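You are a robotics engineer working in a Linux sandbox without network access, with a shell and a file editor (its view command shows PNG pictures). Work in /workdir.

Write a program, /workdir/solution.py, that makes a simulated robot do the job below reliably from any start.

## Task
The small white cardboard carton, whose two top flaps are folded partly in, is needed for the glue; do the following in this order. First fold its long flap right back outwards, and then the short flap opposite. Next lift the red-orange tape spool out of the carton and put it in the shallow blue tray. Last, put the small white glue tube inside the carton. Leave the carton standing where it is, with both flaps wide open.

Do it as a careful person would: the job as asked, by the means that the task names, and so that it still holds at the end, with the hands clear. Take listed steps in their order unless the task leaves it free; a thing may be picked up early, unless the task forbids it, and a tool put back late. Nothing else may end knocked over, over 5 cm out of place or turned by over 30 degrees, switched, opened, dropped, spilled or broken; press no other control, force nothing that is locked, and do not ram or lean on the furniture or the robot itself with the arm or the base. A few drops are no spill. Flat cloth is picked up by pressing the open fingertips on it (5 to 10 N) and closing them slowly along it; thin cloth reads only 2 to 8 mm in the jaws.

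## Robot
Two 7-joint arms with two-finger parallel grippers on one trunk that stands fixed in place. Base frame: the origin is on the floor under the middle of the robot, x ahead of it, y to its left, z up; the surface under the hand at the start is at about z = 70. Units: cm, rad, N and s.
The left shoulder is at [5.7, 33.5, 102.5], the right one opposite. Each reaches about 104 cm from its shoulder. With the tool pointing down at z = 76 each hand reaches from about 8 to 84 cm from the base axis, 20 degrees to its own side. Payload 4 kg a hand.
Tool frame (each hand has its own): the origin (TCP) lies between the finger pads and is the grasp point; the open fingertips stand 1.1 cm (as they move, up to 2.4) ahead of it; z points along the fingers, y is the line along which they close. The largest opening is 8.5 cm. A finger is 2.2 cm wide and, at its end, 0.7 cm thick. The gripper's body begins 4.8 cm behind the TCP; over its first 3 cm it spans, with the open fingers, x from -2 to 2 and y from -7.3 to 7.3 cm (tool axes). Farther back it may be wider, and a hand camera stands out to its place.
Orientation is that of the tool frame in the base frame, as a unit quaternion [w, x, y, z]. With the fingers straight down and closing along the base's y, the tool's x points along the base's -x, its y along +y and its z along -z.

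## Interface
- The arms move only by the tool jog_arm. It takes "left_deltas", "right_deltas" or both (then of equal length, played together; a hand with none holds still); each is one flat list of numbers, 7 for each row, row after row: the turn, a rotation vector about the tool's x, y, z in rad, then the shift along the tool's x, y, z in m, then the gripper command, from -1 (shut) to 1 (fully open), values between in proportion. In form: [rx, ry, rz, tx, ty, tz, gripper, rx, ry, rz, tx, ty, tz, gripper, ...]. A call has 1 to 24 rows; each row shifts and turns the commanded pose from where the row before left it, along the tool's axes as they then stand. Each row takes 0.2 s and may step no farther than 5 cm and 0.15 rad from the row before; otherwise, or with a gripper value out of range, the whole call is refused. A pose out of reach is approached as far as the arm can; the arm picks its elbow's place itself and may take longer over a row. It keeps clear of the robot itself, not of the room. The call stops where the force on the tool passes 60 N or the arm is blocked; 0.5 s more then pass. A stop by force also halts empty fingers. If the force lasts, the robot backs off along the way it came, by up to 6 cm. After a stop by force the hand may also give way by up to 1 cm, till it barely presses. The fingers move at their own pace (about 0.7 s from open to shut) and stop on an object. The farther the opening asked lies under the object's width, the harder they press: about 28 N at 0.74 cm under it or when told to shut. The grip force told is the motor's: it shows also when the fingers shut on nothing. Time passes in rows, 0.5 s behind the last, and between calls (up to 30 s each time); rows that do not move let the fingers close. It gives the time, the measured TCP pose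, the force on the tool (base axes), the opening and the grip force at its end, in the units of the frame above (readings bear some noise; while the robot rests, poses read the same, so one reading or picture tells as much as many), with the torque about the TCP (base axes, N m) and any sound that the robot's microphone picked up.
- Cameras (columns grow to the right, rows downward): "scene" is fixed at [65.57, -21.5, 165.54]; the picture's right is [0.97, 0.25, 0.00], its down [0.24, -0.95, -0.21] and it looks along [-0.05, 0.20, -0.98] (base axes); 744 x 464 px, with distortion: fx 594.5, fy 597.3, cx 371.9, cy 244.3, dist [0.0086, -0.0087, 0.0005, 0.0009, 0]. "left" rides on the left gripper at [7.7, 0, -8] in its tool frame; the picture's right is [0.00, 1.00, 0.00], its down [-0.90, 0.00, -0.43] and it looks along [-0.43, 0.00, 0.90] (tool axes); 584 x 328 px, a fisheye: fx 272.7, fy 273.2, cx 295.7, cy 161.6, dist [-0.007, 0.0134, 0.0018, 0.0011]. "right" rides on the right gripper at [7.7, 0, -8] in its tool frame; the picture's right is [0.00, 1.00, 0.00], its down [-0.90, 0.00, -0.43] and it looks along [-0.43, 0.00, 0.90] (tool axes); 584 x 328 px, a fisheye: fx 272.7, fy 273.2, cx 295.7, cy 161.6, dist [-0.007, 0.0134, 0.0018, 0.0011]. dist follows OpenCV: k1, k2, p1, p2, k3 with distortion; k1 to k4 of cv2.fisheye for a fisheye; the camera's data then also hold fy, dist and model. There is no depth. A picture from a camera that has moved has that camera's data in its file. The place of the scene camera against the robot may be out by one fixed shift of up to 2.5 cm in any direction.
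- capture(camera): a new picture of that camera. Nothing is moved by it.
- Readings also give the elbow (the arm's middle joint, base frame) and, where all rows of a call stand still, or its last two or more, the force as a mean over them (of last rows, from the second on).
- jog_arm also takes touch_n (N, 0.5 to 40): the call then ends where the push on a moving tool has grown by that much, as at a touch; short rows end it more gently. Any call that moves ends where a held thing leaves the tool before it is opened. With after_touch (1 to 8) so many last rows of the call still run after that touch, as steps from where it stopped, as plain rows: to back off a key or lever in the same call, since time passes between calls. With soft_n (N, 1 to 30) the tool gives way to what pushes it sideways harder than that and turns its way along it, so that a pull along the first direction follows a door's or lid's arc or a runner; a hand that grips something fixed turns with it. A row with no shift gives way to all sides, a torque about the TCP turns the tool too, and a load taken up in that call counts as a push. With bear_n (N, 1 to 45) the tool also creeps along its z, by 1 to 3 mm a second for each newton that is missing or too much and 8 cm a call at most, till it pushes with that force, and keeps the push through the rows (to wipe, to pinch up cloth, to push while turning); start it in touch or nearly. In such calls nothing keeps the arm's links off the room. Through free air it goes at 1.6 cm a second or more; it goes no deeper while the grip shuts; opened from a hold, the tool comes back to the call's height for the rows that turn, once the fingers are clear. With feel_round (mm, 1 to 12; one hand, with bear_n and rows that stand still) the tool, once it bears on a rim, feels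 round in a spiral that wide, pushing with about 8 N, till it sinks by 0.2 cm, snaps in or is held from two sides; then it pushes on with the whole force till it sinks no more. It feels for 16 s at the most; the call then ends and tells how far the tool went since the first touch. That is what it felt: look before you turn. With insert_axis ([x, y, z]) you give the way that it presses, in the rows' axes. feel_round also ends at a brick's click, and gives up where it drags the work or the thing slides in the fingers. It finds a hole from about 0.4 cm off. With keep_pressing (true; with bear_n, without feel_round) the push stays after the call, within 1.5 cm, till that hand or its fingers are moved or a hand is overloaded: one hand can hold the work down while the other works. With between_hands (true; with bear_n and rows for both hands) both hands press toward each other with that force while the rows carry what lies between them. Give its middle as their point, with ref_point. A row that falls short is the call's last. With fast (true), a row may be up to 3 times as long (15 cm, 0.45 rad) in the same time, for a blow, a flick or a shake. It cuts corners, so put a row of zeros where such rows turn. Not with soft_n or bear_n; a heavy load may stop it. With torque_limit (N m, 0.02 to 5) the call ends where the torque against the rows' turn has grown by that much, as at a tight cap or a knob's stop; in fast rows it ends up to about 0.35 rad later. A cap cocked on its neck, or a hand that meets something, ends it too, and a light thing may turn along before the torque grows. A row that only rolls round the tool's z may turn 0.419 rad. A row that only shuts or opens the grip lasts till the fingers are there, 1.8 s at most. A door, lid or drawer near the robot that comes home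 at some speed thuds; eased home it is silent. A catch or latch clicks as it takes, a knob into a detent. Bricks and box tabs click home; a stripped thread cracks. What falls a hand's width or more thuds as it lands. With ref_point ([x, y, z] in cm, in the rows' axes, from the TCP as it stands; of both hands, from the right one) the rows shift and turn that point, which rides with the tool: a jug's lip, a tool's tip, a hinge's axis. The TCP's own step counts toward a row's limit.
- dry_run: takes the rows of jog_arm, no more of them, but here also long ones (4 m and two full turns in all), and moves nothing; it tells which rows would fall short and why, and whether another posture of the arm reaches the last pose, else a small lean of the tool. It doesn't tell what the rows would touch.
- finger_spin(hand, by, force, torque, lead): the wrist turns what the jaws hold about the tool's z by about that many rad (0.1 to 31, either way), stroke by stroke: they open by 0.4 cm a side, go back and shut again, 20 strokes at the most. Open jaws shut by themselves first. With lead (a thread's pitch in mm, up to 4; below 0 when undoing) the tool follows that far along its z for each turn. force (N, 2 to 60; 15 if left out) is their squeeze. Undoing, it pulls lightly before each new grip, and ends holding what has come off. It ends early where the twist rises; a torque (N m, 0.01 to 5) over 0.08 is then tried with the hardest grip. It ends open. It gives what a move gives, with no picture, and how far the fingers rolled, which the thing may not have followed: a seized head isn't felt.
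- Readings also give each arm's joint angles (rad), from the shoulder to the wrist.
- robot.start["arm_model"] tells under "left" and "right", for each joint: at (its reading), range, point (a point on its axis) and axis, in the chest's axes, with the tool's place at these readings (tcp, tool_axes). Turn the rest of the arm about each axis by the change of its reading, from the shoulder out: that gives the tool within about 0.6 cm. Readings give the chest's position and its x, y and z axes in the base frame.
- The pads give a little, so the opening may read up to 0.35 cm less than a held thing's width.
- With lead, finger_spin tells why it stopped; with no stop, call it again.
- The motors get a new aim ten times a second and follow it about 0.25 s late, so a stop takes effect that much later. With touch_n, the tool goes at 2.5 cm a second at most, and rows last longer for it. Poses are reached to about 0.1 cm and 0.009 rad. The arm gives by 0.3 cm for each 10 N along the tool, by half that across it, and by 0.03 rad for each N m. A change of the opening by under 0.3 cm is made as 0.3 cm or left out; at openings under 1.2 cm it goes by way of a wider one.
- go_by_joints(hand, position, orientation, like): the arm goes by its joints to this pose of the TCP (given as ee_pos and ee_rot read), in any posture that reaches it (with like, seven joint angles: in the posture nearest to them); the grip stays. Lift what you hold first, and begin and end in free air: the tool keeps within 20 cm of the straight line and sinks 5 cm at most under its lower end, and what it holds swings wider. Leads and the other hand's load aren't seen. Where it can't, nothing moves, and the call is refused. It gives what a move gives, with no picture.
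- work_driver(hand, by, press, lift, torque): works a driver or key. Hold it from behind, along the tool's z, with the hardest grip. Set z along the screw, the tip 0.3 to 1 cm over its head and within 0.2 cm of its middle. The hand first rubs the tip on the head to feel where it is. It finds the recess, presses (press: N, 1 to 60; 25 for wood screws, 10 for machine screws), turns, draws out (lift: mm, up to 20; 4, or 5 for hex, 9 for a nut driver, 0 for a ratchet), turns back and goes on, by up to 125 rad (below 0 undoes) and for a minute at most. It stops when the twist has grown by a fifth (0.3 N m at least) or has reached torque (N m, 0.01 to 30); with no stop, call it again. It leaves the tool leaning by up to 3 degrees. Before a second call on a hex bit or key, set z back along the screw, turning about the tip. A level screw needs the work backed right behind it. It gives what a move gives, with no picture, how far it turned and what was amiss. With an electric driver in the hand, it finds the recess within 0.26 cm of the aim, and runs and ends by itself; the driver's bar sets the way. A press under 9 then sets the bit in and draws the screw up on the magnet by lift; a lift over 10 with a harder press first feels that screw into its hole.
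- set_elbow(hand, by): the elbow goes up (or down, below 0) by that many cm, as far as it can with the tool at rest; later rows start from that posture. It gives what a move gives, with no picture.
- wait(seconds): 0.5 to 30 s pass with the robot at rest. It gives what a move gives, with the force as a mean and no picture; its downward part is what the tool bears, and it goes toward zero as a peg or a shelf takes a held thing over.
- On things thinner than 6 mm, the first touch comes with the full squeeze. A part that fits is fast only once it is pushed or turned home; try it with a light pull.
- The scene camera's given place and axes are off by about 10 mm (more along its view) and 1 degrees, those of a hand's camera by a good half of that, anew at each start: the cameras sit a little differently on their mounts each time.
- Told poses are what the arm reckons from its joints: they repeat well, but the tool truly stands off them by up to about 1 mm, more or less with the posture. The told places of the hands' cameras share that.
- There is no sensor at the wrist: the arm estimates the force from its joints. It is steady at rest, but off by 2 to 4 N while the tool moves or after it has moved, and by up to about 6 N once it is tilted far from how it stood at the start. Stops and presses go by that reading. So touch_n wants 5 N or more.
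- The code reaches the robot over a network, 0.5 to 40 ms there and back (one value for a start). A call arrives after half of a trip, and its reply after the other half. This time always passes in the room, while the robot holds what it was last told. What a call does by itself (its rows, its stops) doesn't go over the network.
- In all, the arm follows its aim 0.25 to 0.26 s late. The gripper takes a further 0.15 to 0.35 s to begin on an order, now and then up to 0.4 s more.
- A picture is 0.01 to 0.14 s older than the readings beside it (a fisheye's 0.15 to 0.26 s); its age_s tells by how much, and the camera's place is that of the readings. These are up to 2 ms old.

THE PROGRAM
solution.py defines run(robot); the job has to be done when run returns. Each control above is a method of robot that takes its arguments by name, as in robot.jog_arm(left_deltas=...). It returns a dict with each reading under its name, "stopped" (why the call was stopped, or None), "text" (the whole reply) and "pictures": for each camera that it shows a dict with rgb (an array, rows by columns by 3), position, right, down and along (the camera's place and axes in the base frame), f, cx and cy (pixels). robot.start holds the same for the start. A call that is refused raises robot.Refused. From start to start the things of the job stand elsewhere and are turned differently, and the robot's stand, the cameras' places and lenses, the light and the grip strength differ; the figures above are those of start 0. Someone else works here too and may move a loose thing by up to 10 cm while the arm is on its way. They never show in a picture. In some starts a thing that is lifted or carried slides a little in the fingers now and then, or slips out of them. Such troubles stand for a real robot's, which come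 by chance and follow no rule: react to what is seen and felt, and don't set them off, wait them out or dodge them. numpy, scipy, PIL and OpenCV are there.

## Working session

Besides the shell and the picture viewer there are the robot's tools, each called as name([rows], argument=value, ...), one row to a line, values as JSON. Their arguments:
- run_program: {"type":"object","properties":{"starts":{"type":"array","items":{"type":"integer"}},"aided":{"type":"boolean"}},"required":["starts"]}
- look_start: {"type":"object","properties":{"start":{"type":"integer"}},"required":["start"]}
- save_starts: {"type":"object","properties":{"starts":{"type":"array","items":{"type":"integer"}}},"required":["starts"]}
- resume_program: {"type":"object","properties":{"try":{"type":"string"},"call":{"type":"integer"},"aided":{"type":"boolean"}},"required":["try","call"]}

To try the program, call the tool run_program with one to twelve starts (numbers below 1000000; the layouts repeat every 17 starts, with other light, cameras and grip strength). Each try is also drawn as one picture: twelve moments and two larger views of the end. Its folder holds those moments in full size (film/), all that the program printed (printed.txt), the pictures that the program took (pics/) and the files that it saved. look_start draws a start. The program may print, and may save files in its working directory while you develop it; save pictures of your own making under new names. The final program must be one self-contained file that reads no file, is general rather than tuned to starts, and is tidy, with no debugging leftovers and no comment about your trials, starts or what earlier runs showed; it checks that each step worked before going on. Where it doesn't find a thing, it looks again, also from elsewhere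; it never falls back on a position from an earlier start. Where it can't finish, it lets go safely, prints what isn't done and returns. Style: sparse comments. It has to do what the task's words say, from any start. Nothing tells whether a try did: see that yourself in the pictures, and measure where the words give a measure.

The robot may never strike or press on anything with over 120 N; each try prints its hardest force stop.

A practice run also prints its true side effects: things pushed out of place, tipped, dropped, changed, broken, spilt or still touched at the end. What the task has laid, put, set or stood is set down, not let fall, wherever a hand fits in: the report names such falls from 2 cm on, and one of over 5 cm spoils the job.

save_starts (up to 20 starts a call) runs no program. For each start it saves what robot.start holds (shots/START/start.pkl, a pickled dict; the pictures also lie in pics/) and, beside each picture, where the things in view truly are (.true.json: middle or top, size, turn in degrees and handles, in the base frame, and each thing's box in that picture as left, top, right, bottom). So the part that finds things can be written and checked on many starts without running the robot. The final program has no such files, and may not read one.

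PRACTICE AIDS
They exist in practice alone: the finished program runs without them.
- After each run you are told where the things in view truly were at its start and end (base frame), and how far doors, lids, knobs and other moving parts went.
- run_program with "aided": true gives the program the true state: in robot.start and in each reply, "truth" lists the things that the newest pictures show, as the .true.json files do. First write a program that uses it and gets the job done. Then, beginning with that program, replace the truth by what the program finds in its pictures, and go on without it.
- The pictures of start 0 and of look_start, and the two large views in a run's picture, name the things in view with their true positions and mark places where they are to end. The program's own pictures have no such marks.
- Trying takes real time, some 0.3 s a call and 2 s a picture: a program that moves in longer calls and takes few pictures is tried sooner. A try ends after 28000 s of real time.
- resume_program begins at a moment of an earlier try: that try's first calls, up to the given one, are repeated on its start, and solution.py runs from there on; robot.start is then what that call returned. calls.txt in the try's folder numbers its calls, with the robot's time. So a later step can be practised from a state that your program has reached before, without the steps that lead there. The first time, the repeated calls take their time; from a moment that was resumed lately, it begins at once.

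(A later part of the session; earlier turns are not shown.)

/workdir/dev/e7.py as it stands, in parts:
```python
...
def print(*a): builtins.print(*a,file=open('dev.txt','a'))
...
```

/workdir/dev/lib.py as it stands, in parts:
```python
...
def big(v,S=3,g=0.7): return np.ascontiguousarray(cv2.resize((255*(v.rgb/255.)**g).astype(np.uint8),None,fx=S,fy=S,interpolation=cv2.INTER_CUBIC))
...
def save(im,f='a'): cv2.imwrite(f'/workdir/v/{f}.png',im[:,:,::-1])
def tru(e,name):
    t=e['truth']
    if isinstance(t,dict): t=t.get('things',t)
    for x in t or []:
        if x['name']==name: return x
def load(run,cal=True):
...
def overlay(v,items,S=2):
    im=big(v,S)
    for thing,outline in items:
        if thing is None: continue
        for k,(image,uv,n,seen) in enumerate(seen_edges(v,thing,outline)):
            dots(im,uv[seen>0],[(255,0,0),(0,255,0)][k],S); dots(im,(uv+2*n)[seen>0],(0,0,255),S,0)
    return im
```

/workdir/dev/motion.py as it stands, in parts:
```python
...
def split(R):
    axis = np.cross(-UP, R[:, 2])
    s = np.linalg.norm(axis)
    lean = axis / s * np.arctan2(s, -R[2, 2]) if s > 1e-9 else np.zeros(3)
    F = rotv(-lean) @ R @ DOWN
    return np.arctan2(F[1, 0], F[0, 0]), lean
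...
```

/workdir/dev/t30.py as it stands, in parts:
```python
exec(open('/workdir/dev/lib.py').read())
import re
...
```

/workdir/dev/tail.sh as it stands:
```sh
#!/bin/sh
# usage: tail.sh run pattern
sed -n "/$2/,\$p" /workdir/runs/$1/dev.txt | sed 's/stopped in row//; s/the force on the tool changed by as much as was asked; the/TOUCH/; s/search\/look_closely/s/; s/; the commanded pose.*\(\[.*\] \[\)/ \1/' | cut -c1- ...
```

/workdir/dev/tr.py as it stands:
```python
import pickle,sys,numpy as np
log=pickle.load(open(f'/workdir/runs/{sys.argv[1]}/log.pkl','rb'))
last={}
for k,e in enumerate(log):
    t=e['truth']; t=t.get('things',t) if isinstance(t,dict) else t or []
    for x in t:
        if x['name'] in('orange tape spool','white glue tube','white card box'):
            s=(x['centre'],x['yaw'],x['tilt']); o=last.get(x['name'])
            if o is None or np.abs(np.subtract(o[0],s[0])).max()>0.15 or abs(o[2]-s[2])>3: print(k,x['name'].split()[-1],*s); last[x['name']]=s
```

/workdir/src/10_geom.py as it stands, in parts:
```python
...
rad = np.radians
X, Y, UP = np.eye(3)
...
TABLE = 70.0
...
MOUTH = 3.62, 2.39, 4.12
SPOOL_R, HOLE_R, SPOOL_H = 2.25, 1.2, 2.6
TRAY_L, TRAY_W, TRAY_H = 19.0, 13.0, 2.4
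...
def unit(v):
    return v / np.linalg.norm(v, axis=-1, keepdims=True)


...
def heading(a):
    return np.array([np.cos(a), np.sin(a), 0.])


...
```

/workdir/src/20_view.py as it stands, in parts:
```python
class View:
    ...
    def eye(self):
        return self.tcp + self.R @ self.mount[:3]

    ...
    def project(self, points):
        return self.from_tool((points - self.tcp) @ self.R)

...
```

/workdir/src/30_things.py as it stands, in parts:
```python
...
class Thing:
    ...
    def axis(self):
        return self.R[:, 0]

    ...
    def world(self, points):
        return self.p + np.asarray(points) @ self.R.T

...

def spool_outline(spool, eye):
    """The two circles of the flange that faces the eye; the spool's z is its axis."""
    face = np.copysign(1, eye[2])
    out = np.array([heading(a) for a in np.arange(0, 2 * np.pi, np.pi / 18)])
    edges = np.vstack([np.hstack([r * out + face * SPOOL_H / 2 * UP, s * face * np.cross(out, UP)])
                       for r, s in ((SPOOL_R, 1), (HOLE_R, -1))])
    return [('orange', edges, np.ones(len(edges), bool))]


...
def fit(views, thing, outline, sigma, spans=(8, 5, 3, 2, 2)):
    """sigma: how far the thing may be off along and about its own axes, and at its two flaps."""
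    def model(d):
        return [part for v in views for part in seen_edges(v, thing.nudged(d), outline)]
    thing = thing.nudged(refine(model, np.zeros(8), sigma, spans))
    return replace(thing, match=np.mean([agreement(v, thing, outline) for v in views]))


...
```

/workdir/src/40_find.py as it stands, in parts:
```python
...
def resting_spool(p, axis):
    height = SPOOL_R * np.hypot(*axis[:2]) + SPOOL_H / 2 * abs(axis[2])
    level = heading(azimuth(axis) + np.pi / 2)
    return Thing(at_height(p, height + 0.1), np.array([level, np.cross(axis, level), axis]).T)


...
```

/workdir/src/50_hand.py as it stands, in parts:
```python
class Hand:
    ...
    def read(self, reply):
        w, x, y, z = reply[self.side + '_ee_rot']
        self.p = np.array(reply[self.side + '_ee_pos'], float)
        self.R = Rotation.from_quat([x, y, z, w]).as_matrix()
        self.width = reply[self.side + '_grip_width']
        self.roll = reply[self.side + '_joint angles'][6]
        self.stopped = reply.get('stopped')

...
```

run_program(starts=[34,35,36,42], aided=true)

```text
start 34: the program ran to its end; ended at 181 s after 116 calls; force stops 0; side effects: tape spool tipped; orange tape spool was let fall 4 cm into its place; picture: runs/015_start34/film.png
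truly, at the start (base frame, cm): white box lid middle [73.0, -4.3, 76.8], turned to 125.0 degrees (shut 175.0, open 0.0); white box flap middle [73.0, -6.4, 75.9], turned to -125.0 degrees (shut -170.0, open 0.0); orange tape spool middle [73.0, -5.0, 71.4], turned -90.0 degrees; board tray top [71.9, -19.3, 70.2], turned 15.0 degrees; white glue tube middle [66.3, 31.3, 70.5], turned -103.0 degrees; white card box middle [73.0, -5.0, 72.1], turned 0.0 degrees; blue board tray middle [71.9, -19.3, 71.2], turned 15.0 degrees; empty red can middle [81.6, 40.4, 76.8], turned -132.0 degrees
truly, at the end (base frame, cm): white box lid middle [73.0, 0.6, 74.1], turned to -0.0 degrees (shut 175.0, open 0.0); white box flap middle [73.0, -9.6, 74.1], turned to 0.0 degrees (shut -170.0, open 0.0); orange tape spool middle [74.7, -5.0, 72.2], turned -97.0 degrees; board tray top [71.9, -19.3, 70.2], turned 15.0 degrees; white glue tube middle [66.3, 31.3, 70.5], turned -103.0 degrees; white card box middle [73.0, -5.0, 72.1], turned 1.0 degrees; grey scrap tray middle [56.3, -70.2, 71.2], turned -90.0 degrees; steel alcohol dish middle [68.2, -65.2, 71.6], turned -90.0 degrees
truly, parts that move: white box lid turns from 175 (shut) to 0 (open) degrees: 125 at the start, -0 to 125 on the way, -0 at the end; white box flap turns from -170 (shut) to 0 (open) degrees: -125 at the start, -125 to 0 on the way, 0 at the end; pliers handle turns from 0 (shut) to 38 (open) degrees: 0 at the start, 0 to 0 on the way, 0 at the end; curved tweezers arm turns from 0 (shut) to 4 (open) degrees: -0 at the start, -0 to -0 on the way, -0 at the end
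Stopped: the spool was not found. Not done: putting the spool in the tray; putting the glue tube in the carton; leaving both flaps wide open.

start 35: the program ran to its end; ended at 198 s after 129 calls; force stops 0; side effects: tape spool tipped; tape spool was dropped, not set down; orange tape spool was let fall 5 cm into its place; picture: runs/015_start35/film.png
truly, at the start (base frame, cm): white box lid middle [78.0, 5.7, 76.8], turned to 125.0 degrees (shut 175.0, open 0.0); white box flap middle [78.0, 3.6, 75.9], turned to -125.0 degrees (shut -170.0, open 0.0); orange tape spool middle [78.0, 5.0, 71.4], turned -90.0 degrees; board tray top [62.6, -37.2, 70.2], turned -67.0 degrees; white glue tube middle [68.4, 20.6, 70.5], turned 166.0 degrees; white card box middle [78.0, 5.0, 72.1], turned 0.0 degrees; blue board tray middle [62.6, -37.2, 71.2], turned -67.0 degrees; steel alcohol dish middle [73.2, -55.2, 71.6], turned -90.0 degrees; grey scrap tray middle [61.3, -60.2, 71.2], turned -90.0 degrees; narrow charger lead tip middle [89.3, -39.3, 70.3], turned 179.0 degrees
truly, at the end (base frame, cm): white box lid middle [78.1, 10.7, 74.3], turned to 2.4 degrees (shut 175.0, open 0.0); white box flap middle [78.2, 0.6, 74.3], turned to -3.4 degrees (shut -170.0, open 0.0); orange tape spool middle [79.1, 5.1, 72.2], turned -94.0 degrees; board tray top [62.6, -37.2, 70.2], turned -67.0 degrees; white glue tube middle [68.4, 20.6, 70.5], turned 166.0 degrees; white card box middle [78.2, 5.1, 72.1], turned 1.0 degrees; blue board tray middle [62.6, -37.2, 71.2], turned -67.0 degrees; grey scrap tray middle [61.3, -60.2, 71.2], turned -90.0 degrees; steel alcohol dish middle [73.2, -55.2, 71.6], turned -90.0 degrees
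truly, parts that move: white box lid turns from 175 (shut) to 0 (open) degrees: 125 at the start, 2.4 to 125 on the way, 2.4 at the end; white box flap turns from -170 (shut) to 0 (open) degrees: -125 at the start, -125 to -3.4 on the way, -3.4 at the end; pliers handle turns from 0 (shut) to 38 (open) degrees: 0 at the start, 0 to 0 on the way, 0 at the end
Stopped: the spool was not found. Not done: putting the spool in the tray; putting the glue tube in the carton; leaving both flaps wide open.

start 36: the program ran to its end; ended at 178 s after 117 calls; force stops 0; side effects: tape spool tipped; orange tape spool was let fall 5 cm into its place; picture: runs/015_start36/film.png
truly, at the start (base frame, cm): white box lid middle [73.0, -4.3, 76.8], turned to 125.0 degrees (shut 175.0, open 0.0); white box flap middle [73.0, -6.4, 75.9], turned to -125.0 degrees (shut -170.0, open 0.0); orange tape spool middle [73.0, -5.0, 71.4], turned -90.0 degrees; board tray top [73.2, -33.8, 70.2], turned 113.0 degrees; white glue tube middle [57.3, 21.2, 70.5], turned -19.0 degrees; white card box middle [73.0, -5.0, 72.1], turned 0.0 degrees; blue board tray middle [73.2, -33.8, 71.2], turned 113.0 degrees; empty red can middle [81.6, 40.4, 76.8], turned -132.0 degrees
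truly, at the end (base frame, cm): white box lid middle [73.0, 0.6, 74.2], turned to 1.5 degrees (shut 175.0, open 0.0); white box flap middle [73.0, -9.6, 74.2], turned to -2.7 degrees (shut -170.0, open 0.0); orange tape spool middle [71.1, -5.1, 72.2], turned -89.0 degrees; board tray top [73.2, -33.8, 70.2], turned 113.0 degrees; white glue tube middle [57.3, 21.2, 70.5], turned -19.0 degrees; white card box middle [73.0, -5.1, 72.1], turned 0.0 degrees; grey scrap tray middle [56.3, -70.2, 71.2], turned -90.0 degrees; blue board tray middle [73.2, -33.8, 71.2], turned 113.0 degrees; steel alcohol dish middle [68.2, -65.2, 71.6], turned -90.0 degrees
truly, parts that move: white box lid turns from 175 (shut) to 0 (open) degrees: 125 at the start, 1.5 to 125 on the way, 1.5 at the end; white box flap turns from -170 (shut) to 0 (open) degrees: -125 at the start, -125 to -2.7 on the way, -2.7 at the end; pliers handle turns from 0 (shut) to 38 (open) degrees: 0 at the start, 0 to 0 on the way, 0 at the end
Stopped: the spool was not found. Not done: putting the spool in the tray; putting the glue tube in the carton; leaving both flaps wide open.

start 42: the program ran to its end; ended at 180 s after 116 calls; force stops 0; side effects: tape spool tipped; tape spool was dropped, not set down; orange tape spool was let fall 5 cm into its place; picture: runs/015_start42/film.png
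truly, at the start (base frame, cm): white box lid middle [68.0, 0.7, 76.8], turned to 125.0 degrees (shut 175.0, open 0.0); white box flap middle [68.0, -1.4, 75.9], turned to -125.0 degrees (shut -170.0, open 0.0); orange tape spool middle [68.0, 0.0, 71.4], turned -90.0 degrees; board tray top [69.2, -30.8, 70.2], turned 153.0 degrees; white glue tube middle [52.0, 22.7, 70.5], turned -29.0 degrees; white card box middle [68.0, 0.0, 72.1], turned 0.0 degrees; empty red can middle [76.6, 45.4, 76.8], turned -132.0 degrees; blue board tray middle [69.2, -30.8, 71.2], turned 153.0 degrees; white backlight panel middle [86.7, 32.6, 71.3], turned -128.0 degrees; small ivory phone shell middle [87.9, 30.1, 70.9], turned -95.0 degrees; white tablet back cover middle [88.1, 37.2, 70.7], turned -89.0 degrees; half-peeled display middle [89.2, 35.4, 71.2], turned -122.0 degrees; black phone back cover middle [90.9, 26.7, 70.2], turned -52.0 degrees
truly, at the end (base frame, cm): white box lid middle [68.0, 5.6, 74.3], turned to 2.2 degrees (shut 175.0, open 0.0); white box flap middle [67.9, -4.6, 74.2], turned to -2.8 degrees (shut -170.0, open 0.0); orange tape spool middle [66.3, -0.1, 72.2], turned -91.0 degrees; board tray top [69.2, -30.8, 70.2], turned 153.0 degrees; white glue tube middle [52.0, 22.7, 70.5], turned -29.0 degrees; white card box middle [68.0, -0.1, 72.1], turned -1.0 degrees; grey scrap tray middle [51.3, -65.2, 71.2], turned -90.0 degrees; steel alcohol dish middle [63.2, -60.2, 71.6], turned -90.0 degrees; blue board tray middle [69.2, -30.8, 71.2], turned 153.0 degrees; empty red can middle [76.6, 45.4, 76.8], turned -132.0 degrees
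truly, parts that move: white box lid turns from 175 (shut) to 0 (open) degrees: 125 at the start, 2.2 to 125 on the way, 2.2 at the end; white box flap turns from -170 (shut) to 0 (open) degrees: -125 at the start, -125 to -2.8 on the way, -2.8 at the end; pliers handle turns from 0 (shut) to 38 (open) degrees: 0 at the start, 0 to 0 on the way, 0 at the end; foil tape tail turns from 0 (shut) to 100 (open) degrees: -0.2 at the start, -0.2 to -0.2 on the way, -0.2 at the end; foil tape tail turns from 0 (shut) to 100 (open) degrees: -0.2 at the start, -0.2 to -0.2 on the way, -0.2 at the end; foil tape tail turns from 0 (shut) to 100 (open) degrees: 0.2 at the start, 0.2 to 0.2 on the way, 0.2 at the end; straight tweezers arm turns from 0 (shut) to 4 (open) degrees: -0 at the start, -0 to -0 on the way, -0 at the end
Stopped: the spool was not found. Not done: putting the spool in the tray; putting the glue tube in the carton; leaving both flaps wide open.
```

```bash
cd /workdir && for s in 34 35 36 42; do dev/tail.sh 015_start$s DROP | grep -v find_tray | head -9; python3 dev/tr.py 015_start$s; done; cat > dev/crop.py <<'E'
exec(open('/workdir/dev/lib.py').read())
import sys
# usage: crop.py name run:k ...
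name={'s':'orange tape spool','t':'white glue tube','c':'white card box'}[sys.argv[1]]; tiles=[]; C={}
for a in sys.argv[2:]:
    run,k=a.split(':')
    if run not in C: C={run:load(run)}
    v=C[run][int(k)]; t=tru(v.e,name)
    u=v.project(np.array(t['centre'])) if t else np.array([292,164]); im=np.pad(big(v,2),((200,200),(200,200),(0,0)))
    x,y=(2*u+200).astype(int); c=im[y-140:y+140,x-140:x+140].copy(); cv2.putText(c,a[-6:],(5,18),0,.6,(255,255,0),2); tiles.append(c)
while len(tiles)%4: tiles.append(0*tiles[0])
save(np.vstack([np.hstack(tiles[i:i+4]) for i in range(0,len(tiles),4)]))
E
python3 dev/crop.py s 015_start34:8 015_start34:9 015_start35:8 015_start35:9 015_start36:8 015_start36:9 015_start42:9 015_start42:10
```

```text
  DROP spool [72.22 -5.   78.84] [-0.83  0.03  8.84]
     grip 3.6 -> 3.6 [72.22 -5.   78.84] lean 0
LOOK 8 call 48 71.0 right locate_spool/s [71.9  -5.16 85.97]
     find_spool [71.75 -4.79 71.4 ] yaw 90 tilt 0 m 0.90
LOOK 9 call 51 73.3 right move_spool/spool_from_carton [73.   -5.   79.67]
     find_carton [73.06 -5.02 70.  ] yaw -0 tilt 0 m 0.96 flaps [1. 1.]
     find_spool [71.74 -4.83 71.41] yaw 90 tilt 0 m 0.89
LOOK 10 call 60 85.0 right locate_spool/s [71.49 -4.84 85.99]
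     find_spool [72.99 -4.78 71.4 ] yaw 90 tilt 0 m 0.90
0 spool [73.0, -5.0, 71.4] -90.0 0
0 tube [66.3, 31.3, 70.5] -103.0 5
0 box [73.0, -5.0, 72.1] 0.0 0
8 spool [71.7, -4.9, 71.4] -91.0 0
10 spool [73.0, -4.8, 71.4] -91.0 0
12 spool [74.7, -5.0, 72.2] -97.0 90
  DROP spool [77.43  5.06 79.05] [-0.57  0.21  9.05]
     grip 3.6 -> 3.56 [77.43  5.06 79.05] lean 26
LOOK 8 call 50 76.8 left locate_spool/s [75.68  5.48 85.8 ]
     find_spool [77.45  4.92 71.39] yaw 90 tilt 0 m 0.93
LOOK 9 call 53 79.7 left move_spool/spool_from_carton [77.95  5.01 79.43]
     find_carton [78.13  4.93 70.  ] yaw 0 tilt 0 m 0.96 flaps [0. 0.]
     find_spool [77.42  4.92 71.37] yaw 90 tilt 0 m 0.99
LOOK 10 call 64 92.3 left locate_spool/s [75.76  5.59 85.9 ]
     find_spool [77.9   4.95 71.38] yaw 90 tilt 0 m 0.95
0 spool [78.0, 5.0, 71.4] -90.0 0
0 tube [68.4, 20.6, 70.5] 166.0 5
0 box [78.0, 5.0, 72.1] 0.0 0
8 spool [77.4, 5.1, 71.4] -90.0 0
10 spool [77.9, 5.1, 71.4] -90.0 0
14 spool [79.1, 5.1, 72.2] -94.0 90
14 box [78.2, 5.1, 72.1] 1.0 0
  DROP spool [71.64 -5.09 78.79] [-1.36  0.04  8.79]
     grip 3.6 -> 3.56 [71.64 -5.09 78.79] lean 0
LOOK 8 call 48 69.2 right locate_spool/s [71.4  -5.2  85.96]
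     find_spool [71.64 -5.1  71.39] yaw 90 tilt 0 m 0.93
LOOK 9 call 51 71.4 right move_spool/spool_from_carton [72.97 -5.17 79.72]
     find_carton [73.02 -5.14 70.  ] yaw 0 tilt 0 m 0.97 flaps [2. 3.]
     find_spool [71.62 -5.08 71.39] yaw 90 tilt 0 m 0.88
LOOK 10 call 62 85.2 right locate_spool/s [71.47 -5.23 86.  ]
     find_spool [72.95 -5.18 71.4 ] yaw 90 tilt 0 m 0.96
0 tube [57.3, 21.2, 70.5] -19.0 5
0 box [73.0, -5.0, 72.1] 0.0 0
4 spool [73.0, -5.0, 71.4] -90.0 0
8 spool [71.6, -5.0, 71.4] -90.0 0
10 spool [73.0, -5.1, 71.4] -90.0 0
12 spool [71.1, -5.1, 72.2] -89.0 90
  DROP spool [67.76  0.02 78.83] [-0.24  0.03  8.83]
     grip 3.6 -> 3.66 [67.76  0.02 78.83] lean 0
LOOK 8 call 48 70.5 right locate_spool/s [67.69  0.11 85.98]
     find_spool [67.71  0.04 71.4 ] yaw 90 tilt 0 m 0.93
LOOK 9 call 51 72.7 right move_spool/spool_from_carton [68.09 -0.04 79.67]
     find_carton [68.05 -0.05 70.  ] yaw -1 tilt 0 m 0.99 flaps [2. 2.]
     find_spool [67.74 -0.03 71.38] yaw 90 tilt 0 m 0.89
LOOK 10 call 60 83.1 right locate_spool/s [67.73 -0.04 85.96]
     find_spool [67.91  0.01 71.39] yaw 90 tilt 0 m 0.93
0 spool [68.0, 0.0, 71.4] -90.0 0
0 tube [52.0, 22.7, 70.5] -29.0 5
0 box [68.0, 0.0, 72.1] 0.0 0
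8 spool [67.7, -0.1, 71.4] -91.0 0
10 spool [67.9, -0.1, 71.4] -91.0 0
12 spool [66.3, -0.1, 72.2] -91.0 90
```

View /workdir/v/a.png

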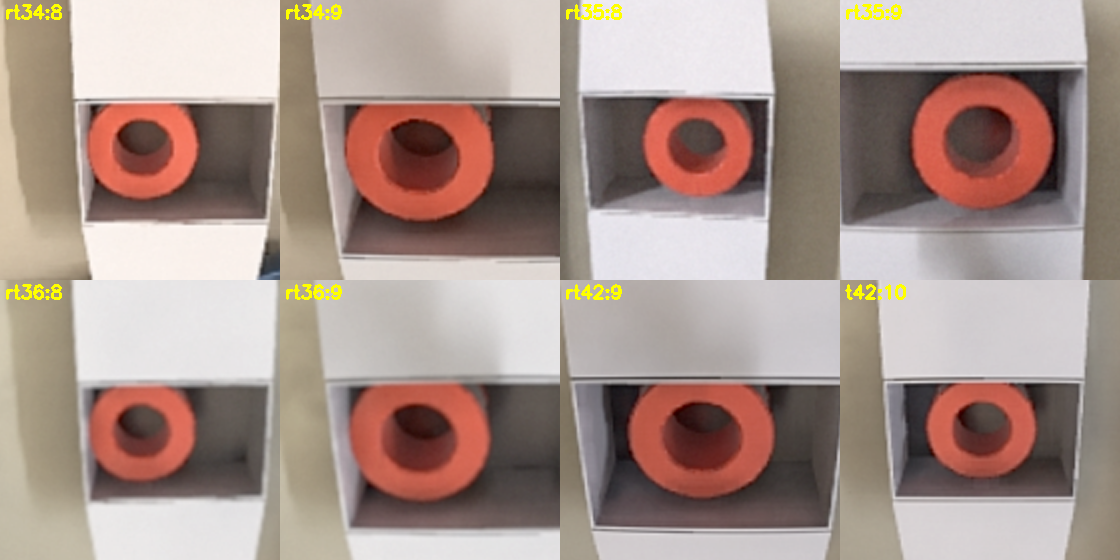

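```bash
cd /workdir && python3 dev/crop.py s 015_start34:12 015_start34:13 015_start35:14 015_start35:15 015_start36:12 015_start36:13 015_start42:12 015_start42:13; grep -h DROP runs/015_*/dev.txt; dev/tail.sh 015_start35 'LOOK 10 ' | head -14
```

```text
  DROP spool [72.22 -5.   78.84] [-0.83  0.03  8.84]
  DROP spool [70.3 -5.1 78.7] [-2.77 -0.1   8.7 ]
  DROP spool [77.43  5.06 79.05] [-0.57  0.21  9.05]
  DROP spool [75.23  5.09 79.1 ] [-2.89  0.16  9.1 ]
  DROP spool [71.64 -5.09 78.79] [-1.36  0.04  8.79]
  DROP spool [69.6  -5.15 78.8 ] [-3.44 -0.01  8.8 ]
  DROP spool [67.76  0.02 78.83] [-0.24  0.03  8.83]
  DROP spool [64.84 -0.02 78.8 ] [-3.21 -0.01  8.8 ]
LOOK 10 call 64 92.3 left locate_spool/s [75.76  5.59 85.9 ]
     find_spool [77.9   4.95 71.38] yaw 90 tilt 0 m 0.95
     find_tray None
LOOK 11 call 67 95.2 left move_spool/spool_from_carton [78.02  5.17 79.42]
     find_carton [78.11  4.96 70.  ] yaw 0 tilt 0 m 0.97 flaps [0. 0.]
     find_spool [77.89  4.97 71.38] yaw 90 tilt 0 m 0.98
LOOK 12 call 76 107.3 left locate_spool/s [76.1   5.7  85.82]
     find_spool [77.98  4.99 71.39] yaw 90 tilt 0 m 0.97
     find_tray None
LOOK 13 call 79 110.2 left move_spool/spool_from_carton [78.09  5.15 79.45]
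     find_carton [78.12  4.95 70.  ] yaw 0 tilt 0 m 0.97 flaps [-0.  0.]
     find_spool [77.96  5.01 71.38] yaw 90 tilt 0 m 0.98
     grip 3.85 -> 3.92 [78.09  5.15 79.46] lean 26
     grip 4.55 -> 4.51 [78.11  5.13 75.26] lean 26
```

View /workdir/v/a.png

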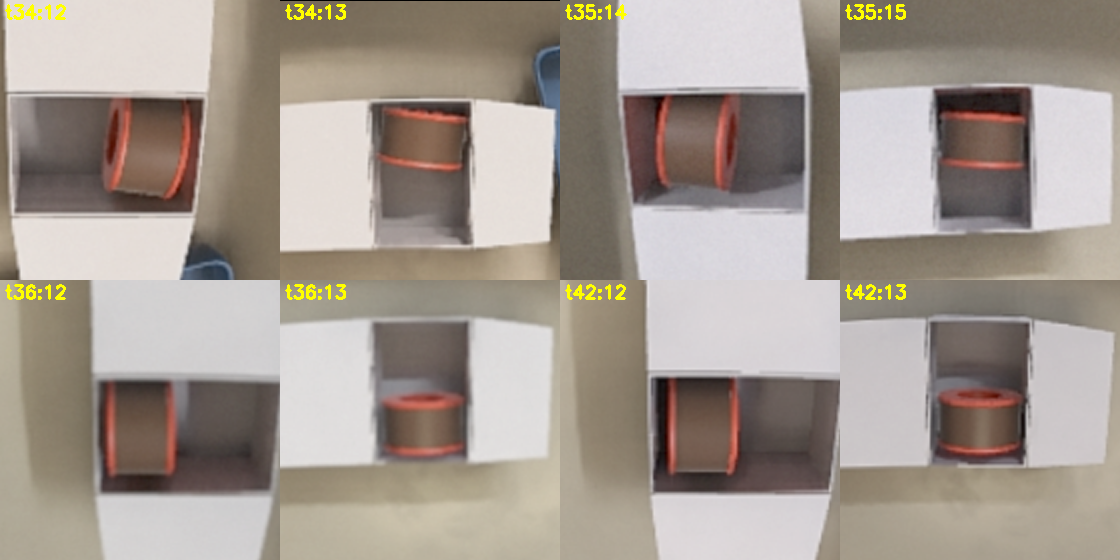

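```bash
cd /workdir && python3 - <<'E'
def sub(p,a,b):
    s=open(p).read(); assert s.count(a)==1,(p,a,s.count(a)); open(p,'w').write(s.replace(a,b))
sub('src/30_things.py','''def spool_outline(spool, eye):
    """The two circles of the flange that faces the eye; the spool's z is its axis."""
    face = np.copysign(1, eye[2])
    out = np.array([heading(a) for a in np.arange(0, 2 * np.pi, np.pi / 18)])
    edges = np.vstack([np.hstack([r * out + face * SPOOL_H / 2 * UP, s * face * np.cross(out, UP)])
                       for r, s in ((SPOOL_R, 1), (HOLE_R, -1))])
    return [('orange', edges, np.ones(len(edges), bool))]
''','''def circle(radius, z, sense):
    out = np.array([heading(a) for a in np.arange(0, 2 * np.pi, np.pi / 18)])
    return np.hstack([radius * out + z * UP, sense * np.cross(out, UP)])


def spool_outline(spool, eye):
    """The upper flange of a spool that lies flat; the spool's z is its axis."""
    edges = np.vstack([circle(SPOOL_R, SPOOL_H / 2, 1), circle(HOLE_R, SPOOL_H / 2, -1)])
    return [('orange', edges, np.ones(len(edges), bool))]


def tilted_spool_outline(spool, eye):
    """The upper parts of both flanges."""
    rims = circle(SPOOL_R, 0, 1)[:, :3]
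    front, edges, seen = unit(rims) @ eye > SPOOL_R + 0.3 * abs(eye[2]), [], []
    back = unit(rims) @ eye < SPOOL_R
    for end in (1, -1):
        faced = end * eye[2] > SPOOL_H / 2
        edges += [circle(SPOOL_R, end * SPOOL_H / 2, end), circle(SPOOL_R, end * (SPOOL_H / 2 - FLANGE), -end)]
        seen += [back if faced else front, front]
    edges = np.vstack(edges)
    return [('orange', edges, np.hstack(seen) & (spool.world(edges[:, :3])[:, 2] > TABLE + 2))]
''')
sub('src/10_geom.py','SPOOL_R, HOLE_R, SPOOL_H = 2.25, 1.2, 2.6','SPOOL_R, HOLE_R, SPOOL_H, FLANGE = 2.25, 1.2, 2.6, 0.22')
E
cat > dev/t31.py <<'E'
exec(open('/workdir/dev/lib.py').read())
tiles=[]
for run,ks in(('015_start34',(12,13)),('015_start35',(14,15)),('015_start36',(12,13)),('015_start42',(12,13))):
    V=load(run)
    for k in ks:
        v=V[k]; t=tru(v.e,'orange tape spool')
        s=resting_spool(np.array(t['centre']),heading(rad(t['yaw']+90))); s.p[2]=t['centre'][2]+.03
        f=fit([v],s,tilted_spool_outline,[1,1,.5,.3,.3,0,0,0],(4,3,2))
        print(run,k,t['centre'],f.p,f.R[:,2],f.match)
        im=overlay(v,[(f,tilted_spool_outline)],4); x,y=(4*v.project(s.p)).astype(int); im=np.pad(im,((200,200),(200,200),(0,0)))
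        tiles.append(im[y+60:y+340,x+60:x+340])
save(np.vstack([np.hstack(tiles[i:i+4]) for i in range(0,len(tiles),4)]))
E
python3 dev/t31.py
```

```text
015_start34 12 [74.7, -5.0, 72.2] [74.534 -4.782 72.276] [ 0.991 -0.132  0.013] 0.45139387542126225
015_start34 13 [74.7, -5.0, 72.2] [74.701 -5.058 72.159] [ 0.99  -0.134  0.054] 0.31546430767707107
015_start35 14 [79.1, 5.1, 72.2] [78.809  4.784 72.135] [ 0.996 -0.086 -0.004] 0.41759835037530635
015_start35 15 [79.1, 5.1, 72.2] [78.958  5.114 72.277] [ 0.996 -0.076  0.043] 0.2752660535416513
015_start36 12 [71.1, -5.1, 72.2] [71.176 -5.107 72.372] [ 0.996  0.045 -0.073] 0.22940848008641657
015_start36 13 [71.1, -5.1, 72.2] [71.088 -5.263 72.597] [ 0.929  0.036 -0.367] 0.34007777197886324
015_start42 12 [66.3, -0.1, 72.2] [66.299 -0.01  72.526] [ 0.992 -0.046 -0.121] 0.29967784881591797
015_start42 13 [66.3, -0.1, 72.2] [66.217 -0.074 72.157] [ 0.998 -0.009  0.061] 0.3191672134399414
```

View /workdir/v/a.png

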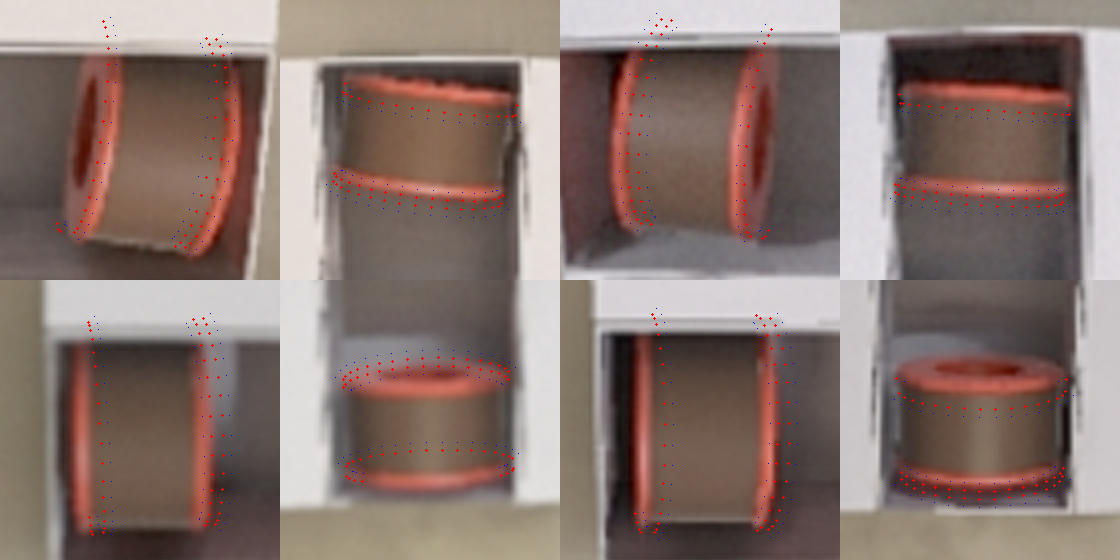

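```bash
cd /workdir && python3 - <<'E'
def sub(p,a,b):
    s=open(p).read(); assert s.count(a)==1,(p,a,s.count(a)); open(p,'w').write(s.replace(a,b))
sub('src/30_things.py','''        edges += [circle(SPOOL_R, end * SPOOL_H / 2, end), circle(SPOOL_R, end * (SPOOL_H / 2 - FLANGE), -end)]
''','''        edges.append(circle(SPOOL_R, end * SPOOL_H / 2, end if faced else -end))
        edges.append(circle(SPOOL_R, end * (SPOOL_H / 2 - FLANGE), end))
''')
E
python3 dev/t31.py
```

```text
015_start34 12 [74.7, -5.0, 72.2] [74.97  -4.91  72.259] [ 0.989 -0.122  0.081] 0.6987478218826593
015_start34 13 [74.7, -5.0, 72.2] [74.912 -5.062 72.258] [ 0.991 -0.133  0.031] 0.6776428942410451
015_start35 14 [79.1, 5.1, 72.2] [79.107  4.681 72.422] [ 0.996 -0.087  0.019] 0.7115384615384616
015_start35 15 [79.1, 5.1, 72.2] [79.186  5.083 72.4  ] [ 0.997 -0.07   0.036] 0.6947806618430398
015_start36 12 [71.1, -5.1, 72.2] [70.999 -5.174 72.618] [1.    0.007 0.002] 0.6036850424373851
015_start36 13 [71.1, -5.1, 72.2] [71.062 -5.352 72.264] [ 0.999  0.032 -0.009] 0.61267766412699
015_start42 12 [66.3, -0.1, 72.2] [66.206 -0.015 72.331] [ 0.998 -0.02  -0.055] 0.7620655275740713
015_start42 13 [66.3, -0.1, 72.2] [66.422 -0.13  71.573] [ 0.999 -0.004  0.046] 0.7321850391144448
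```

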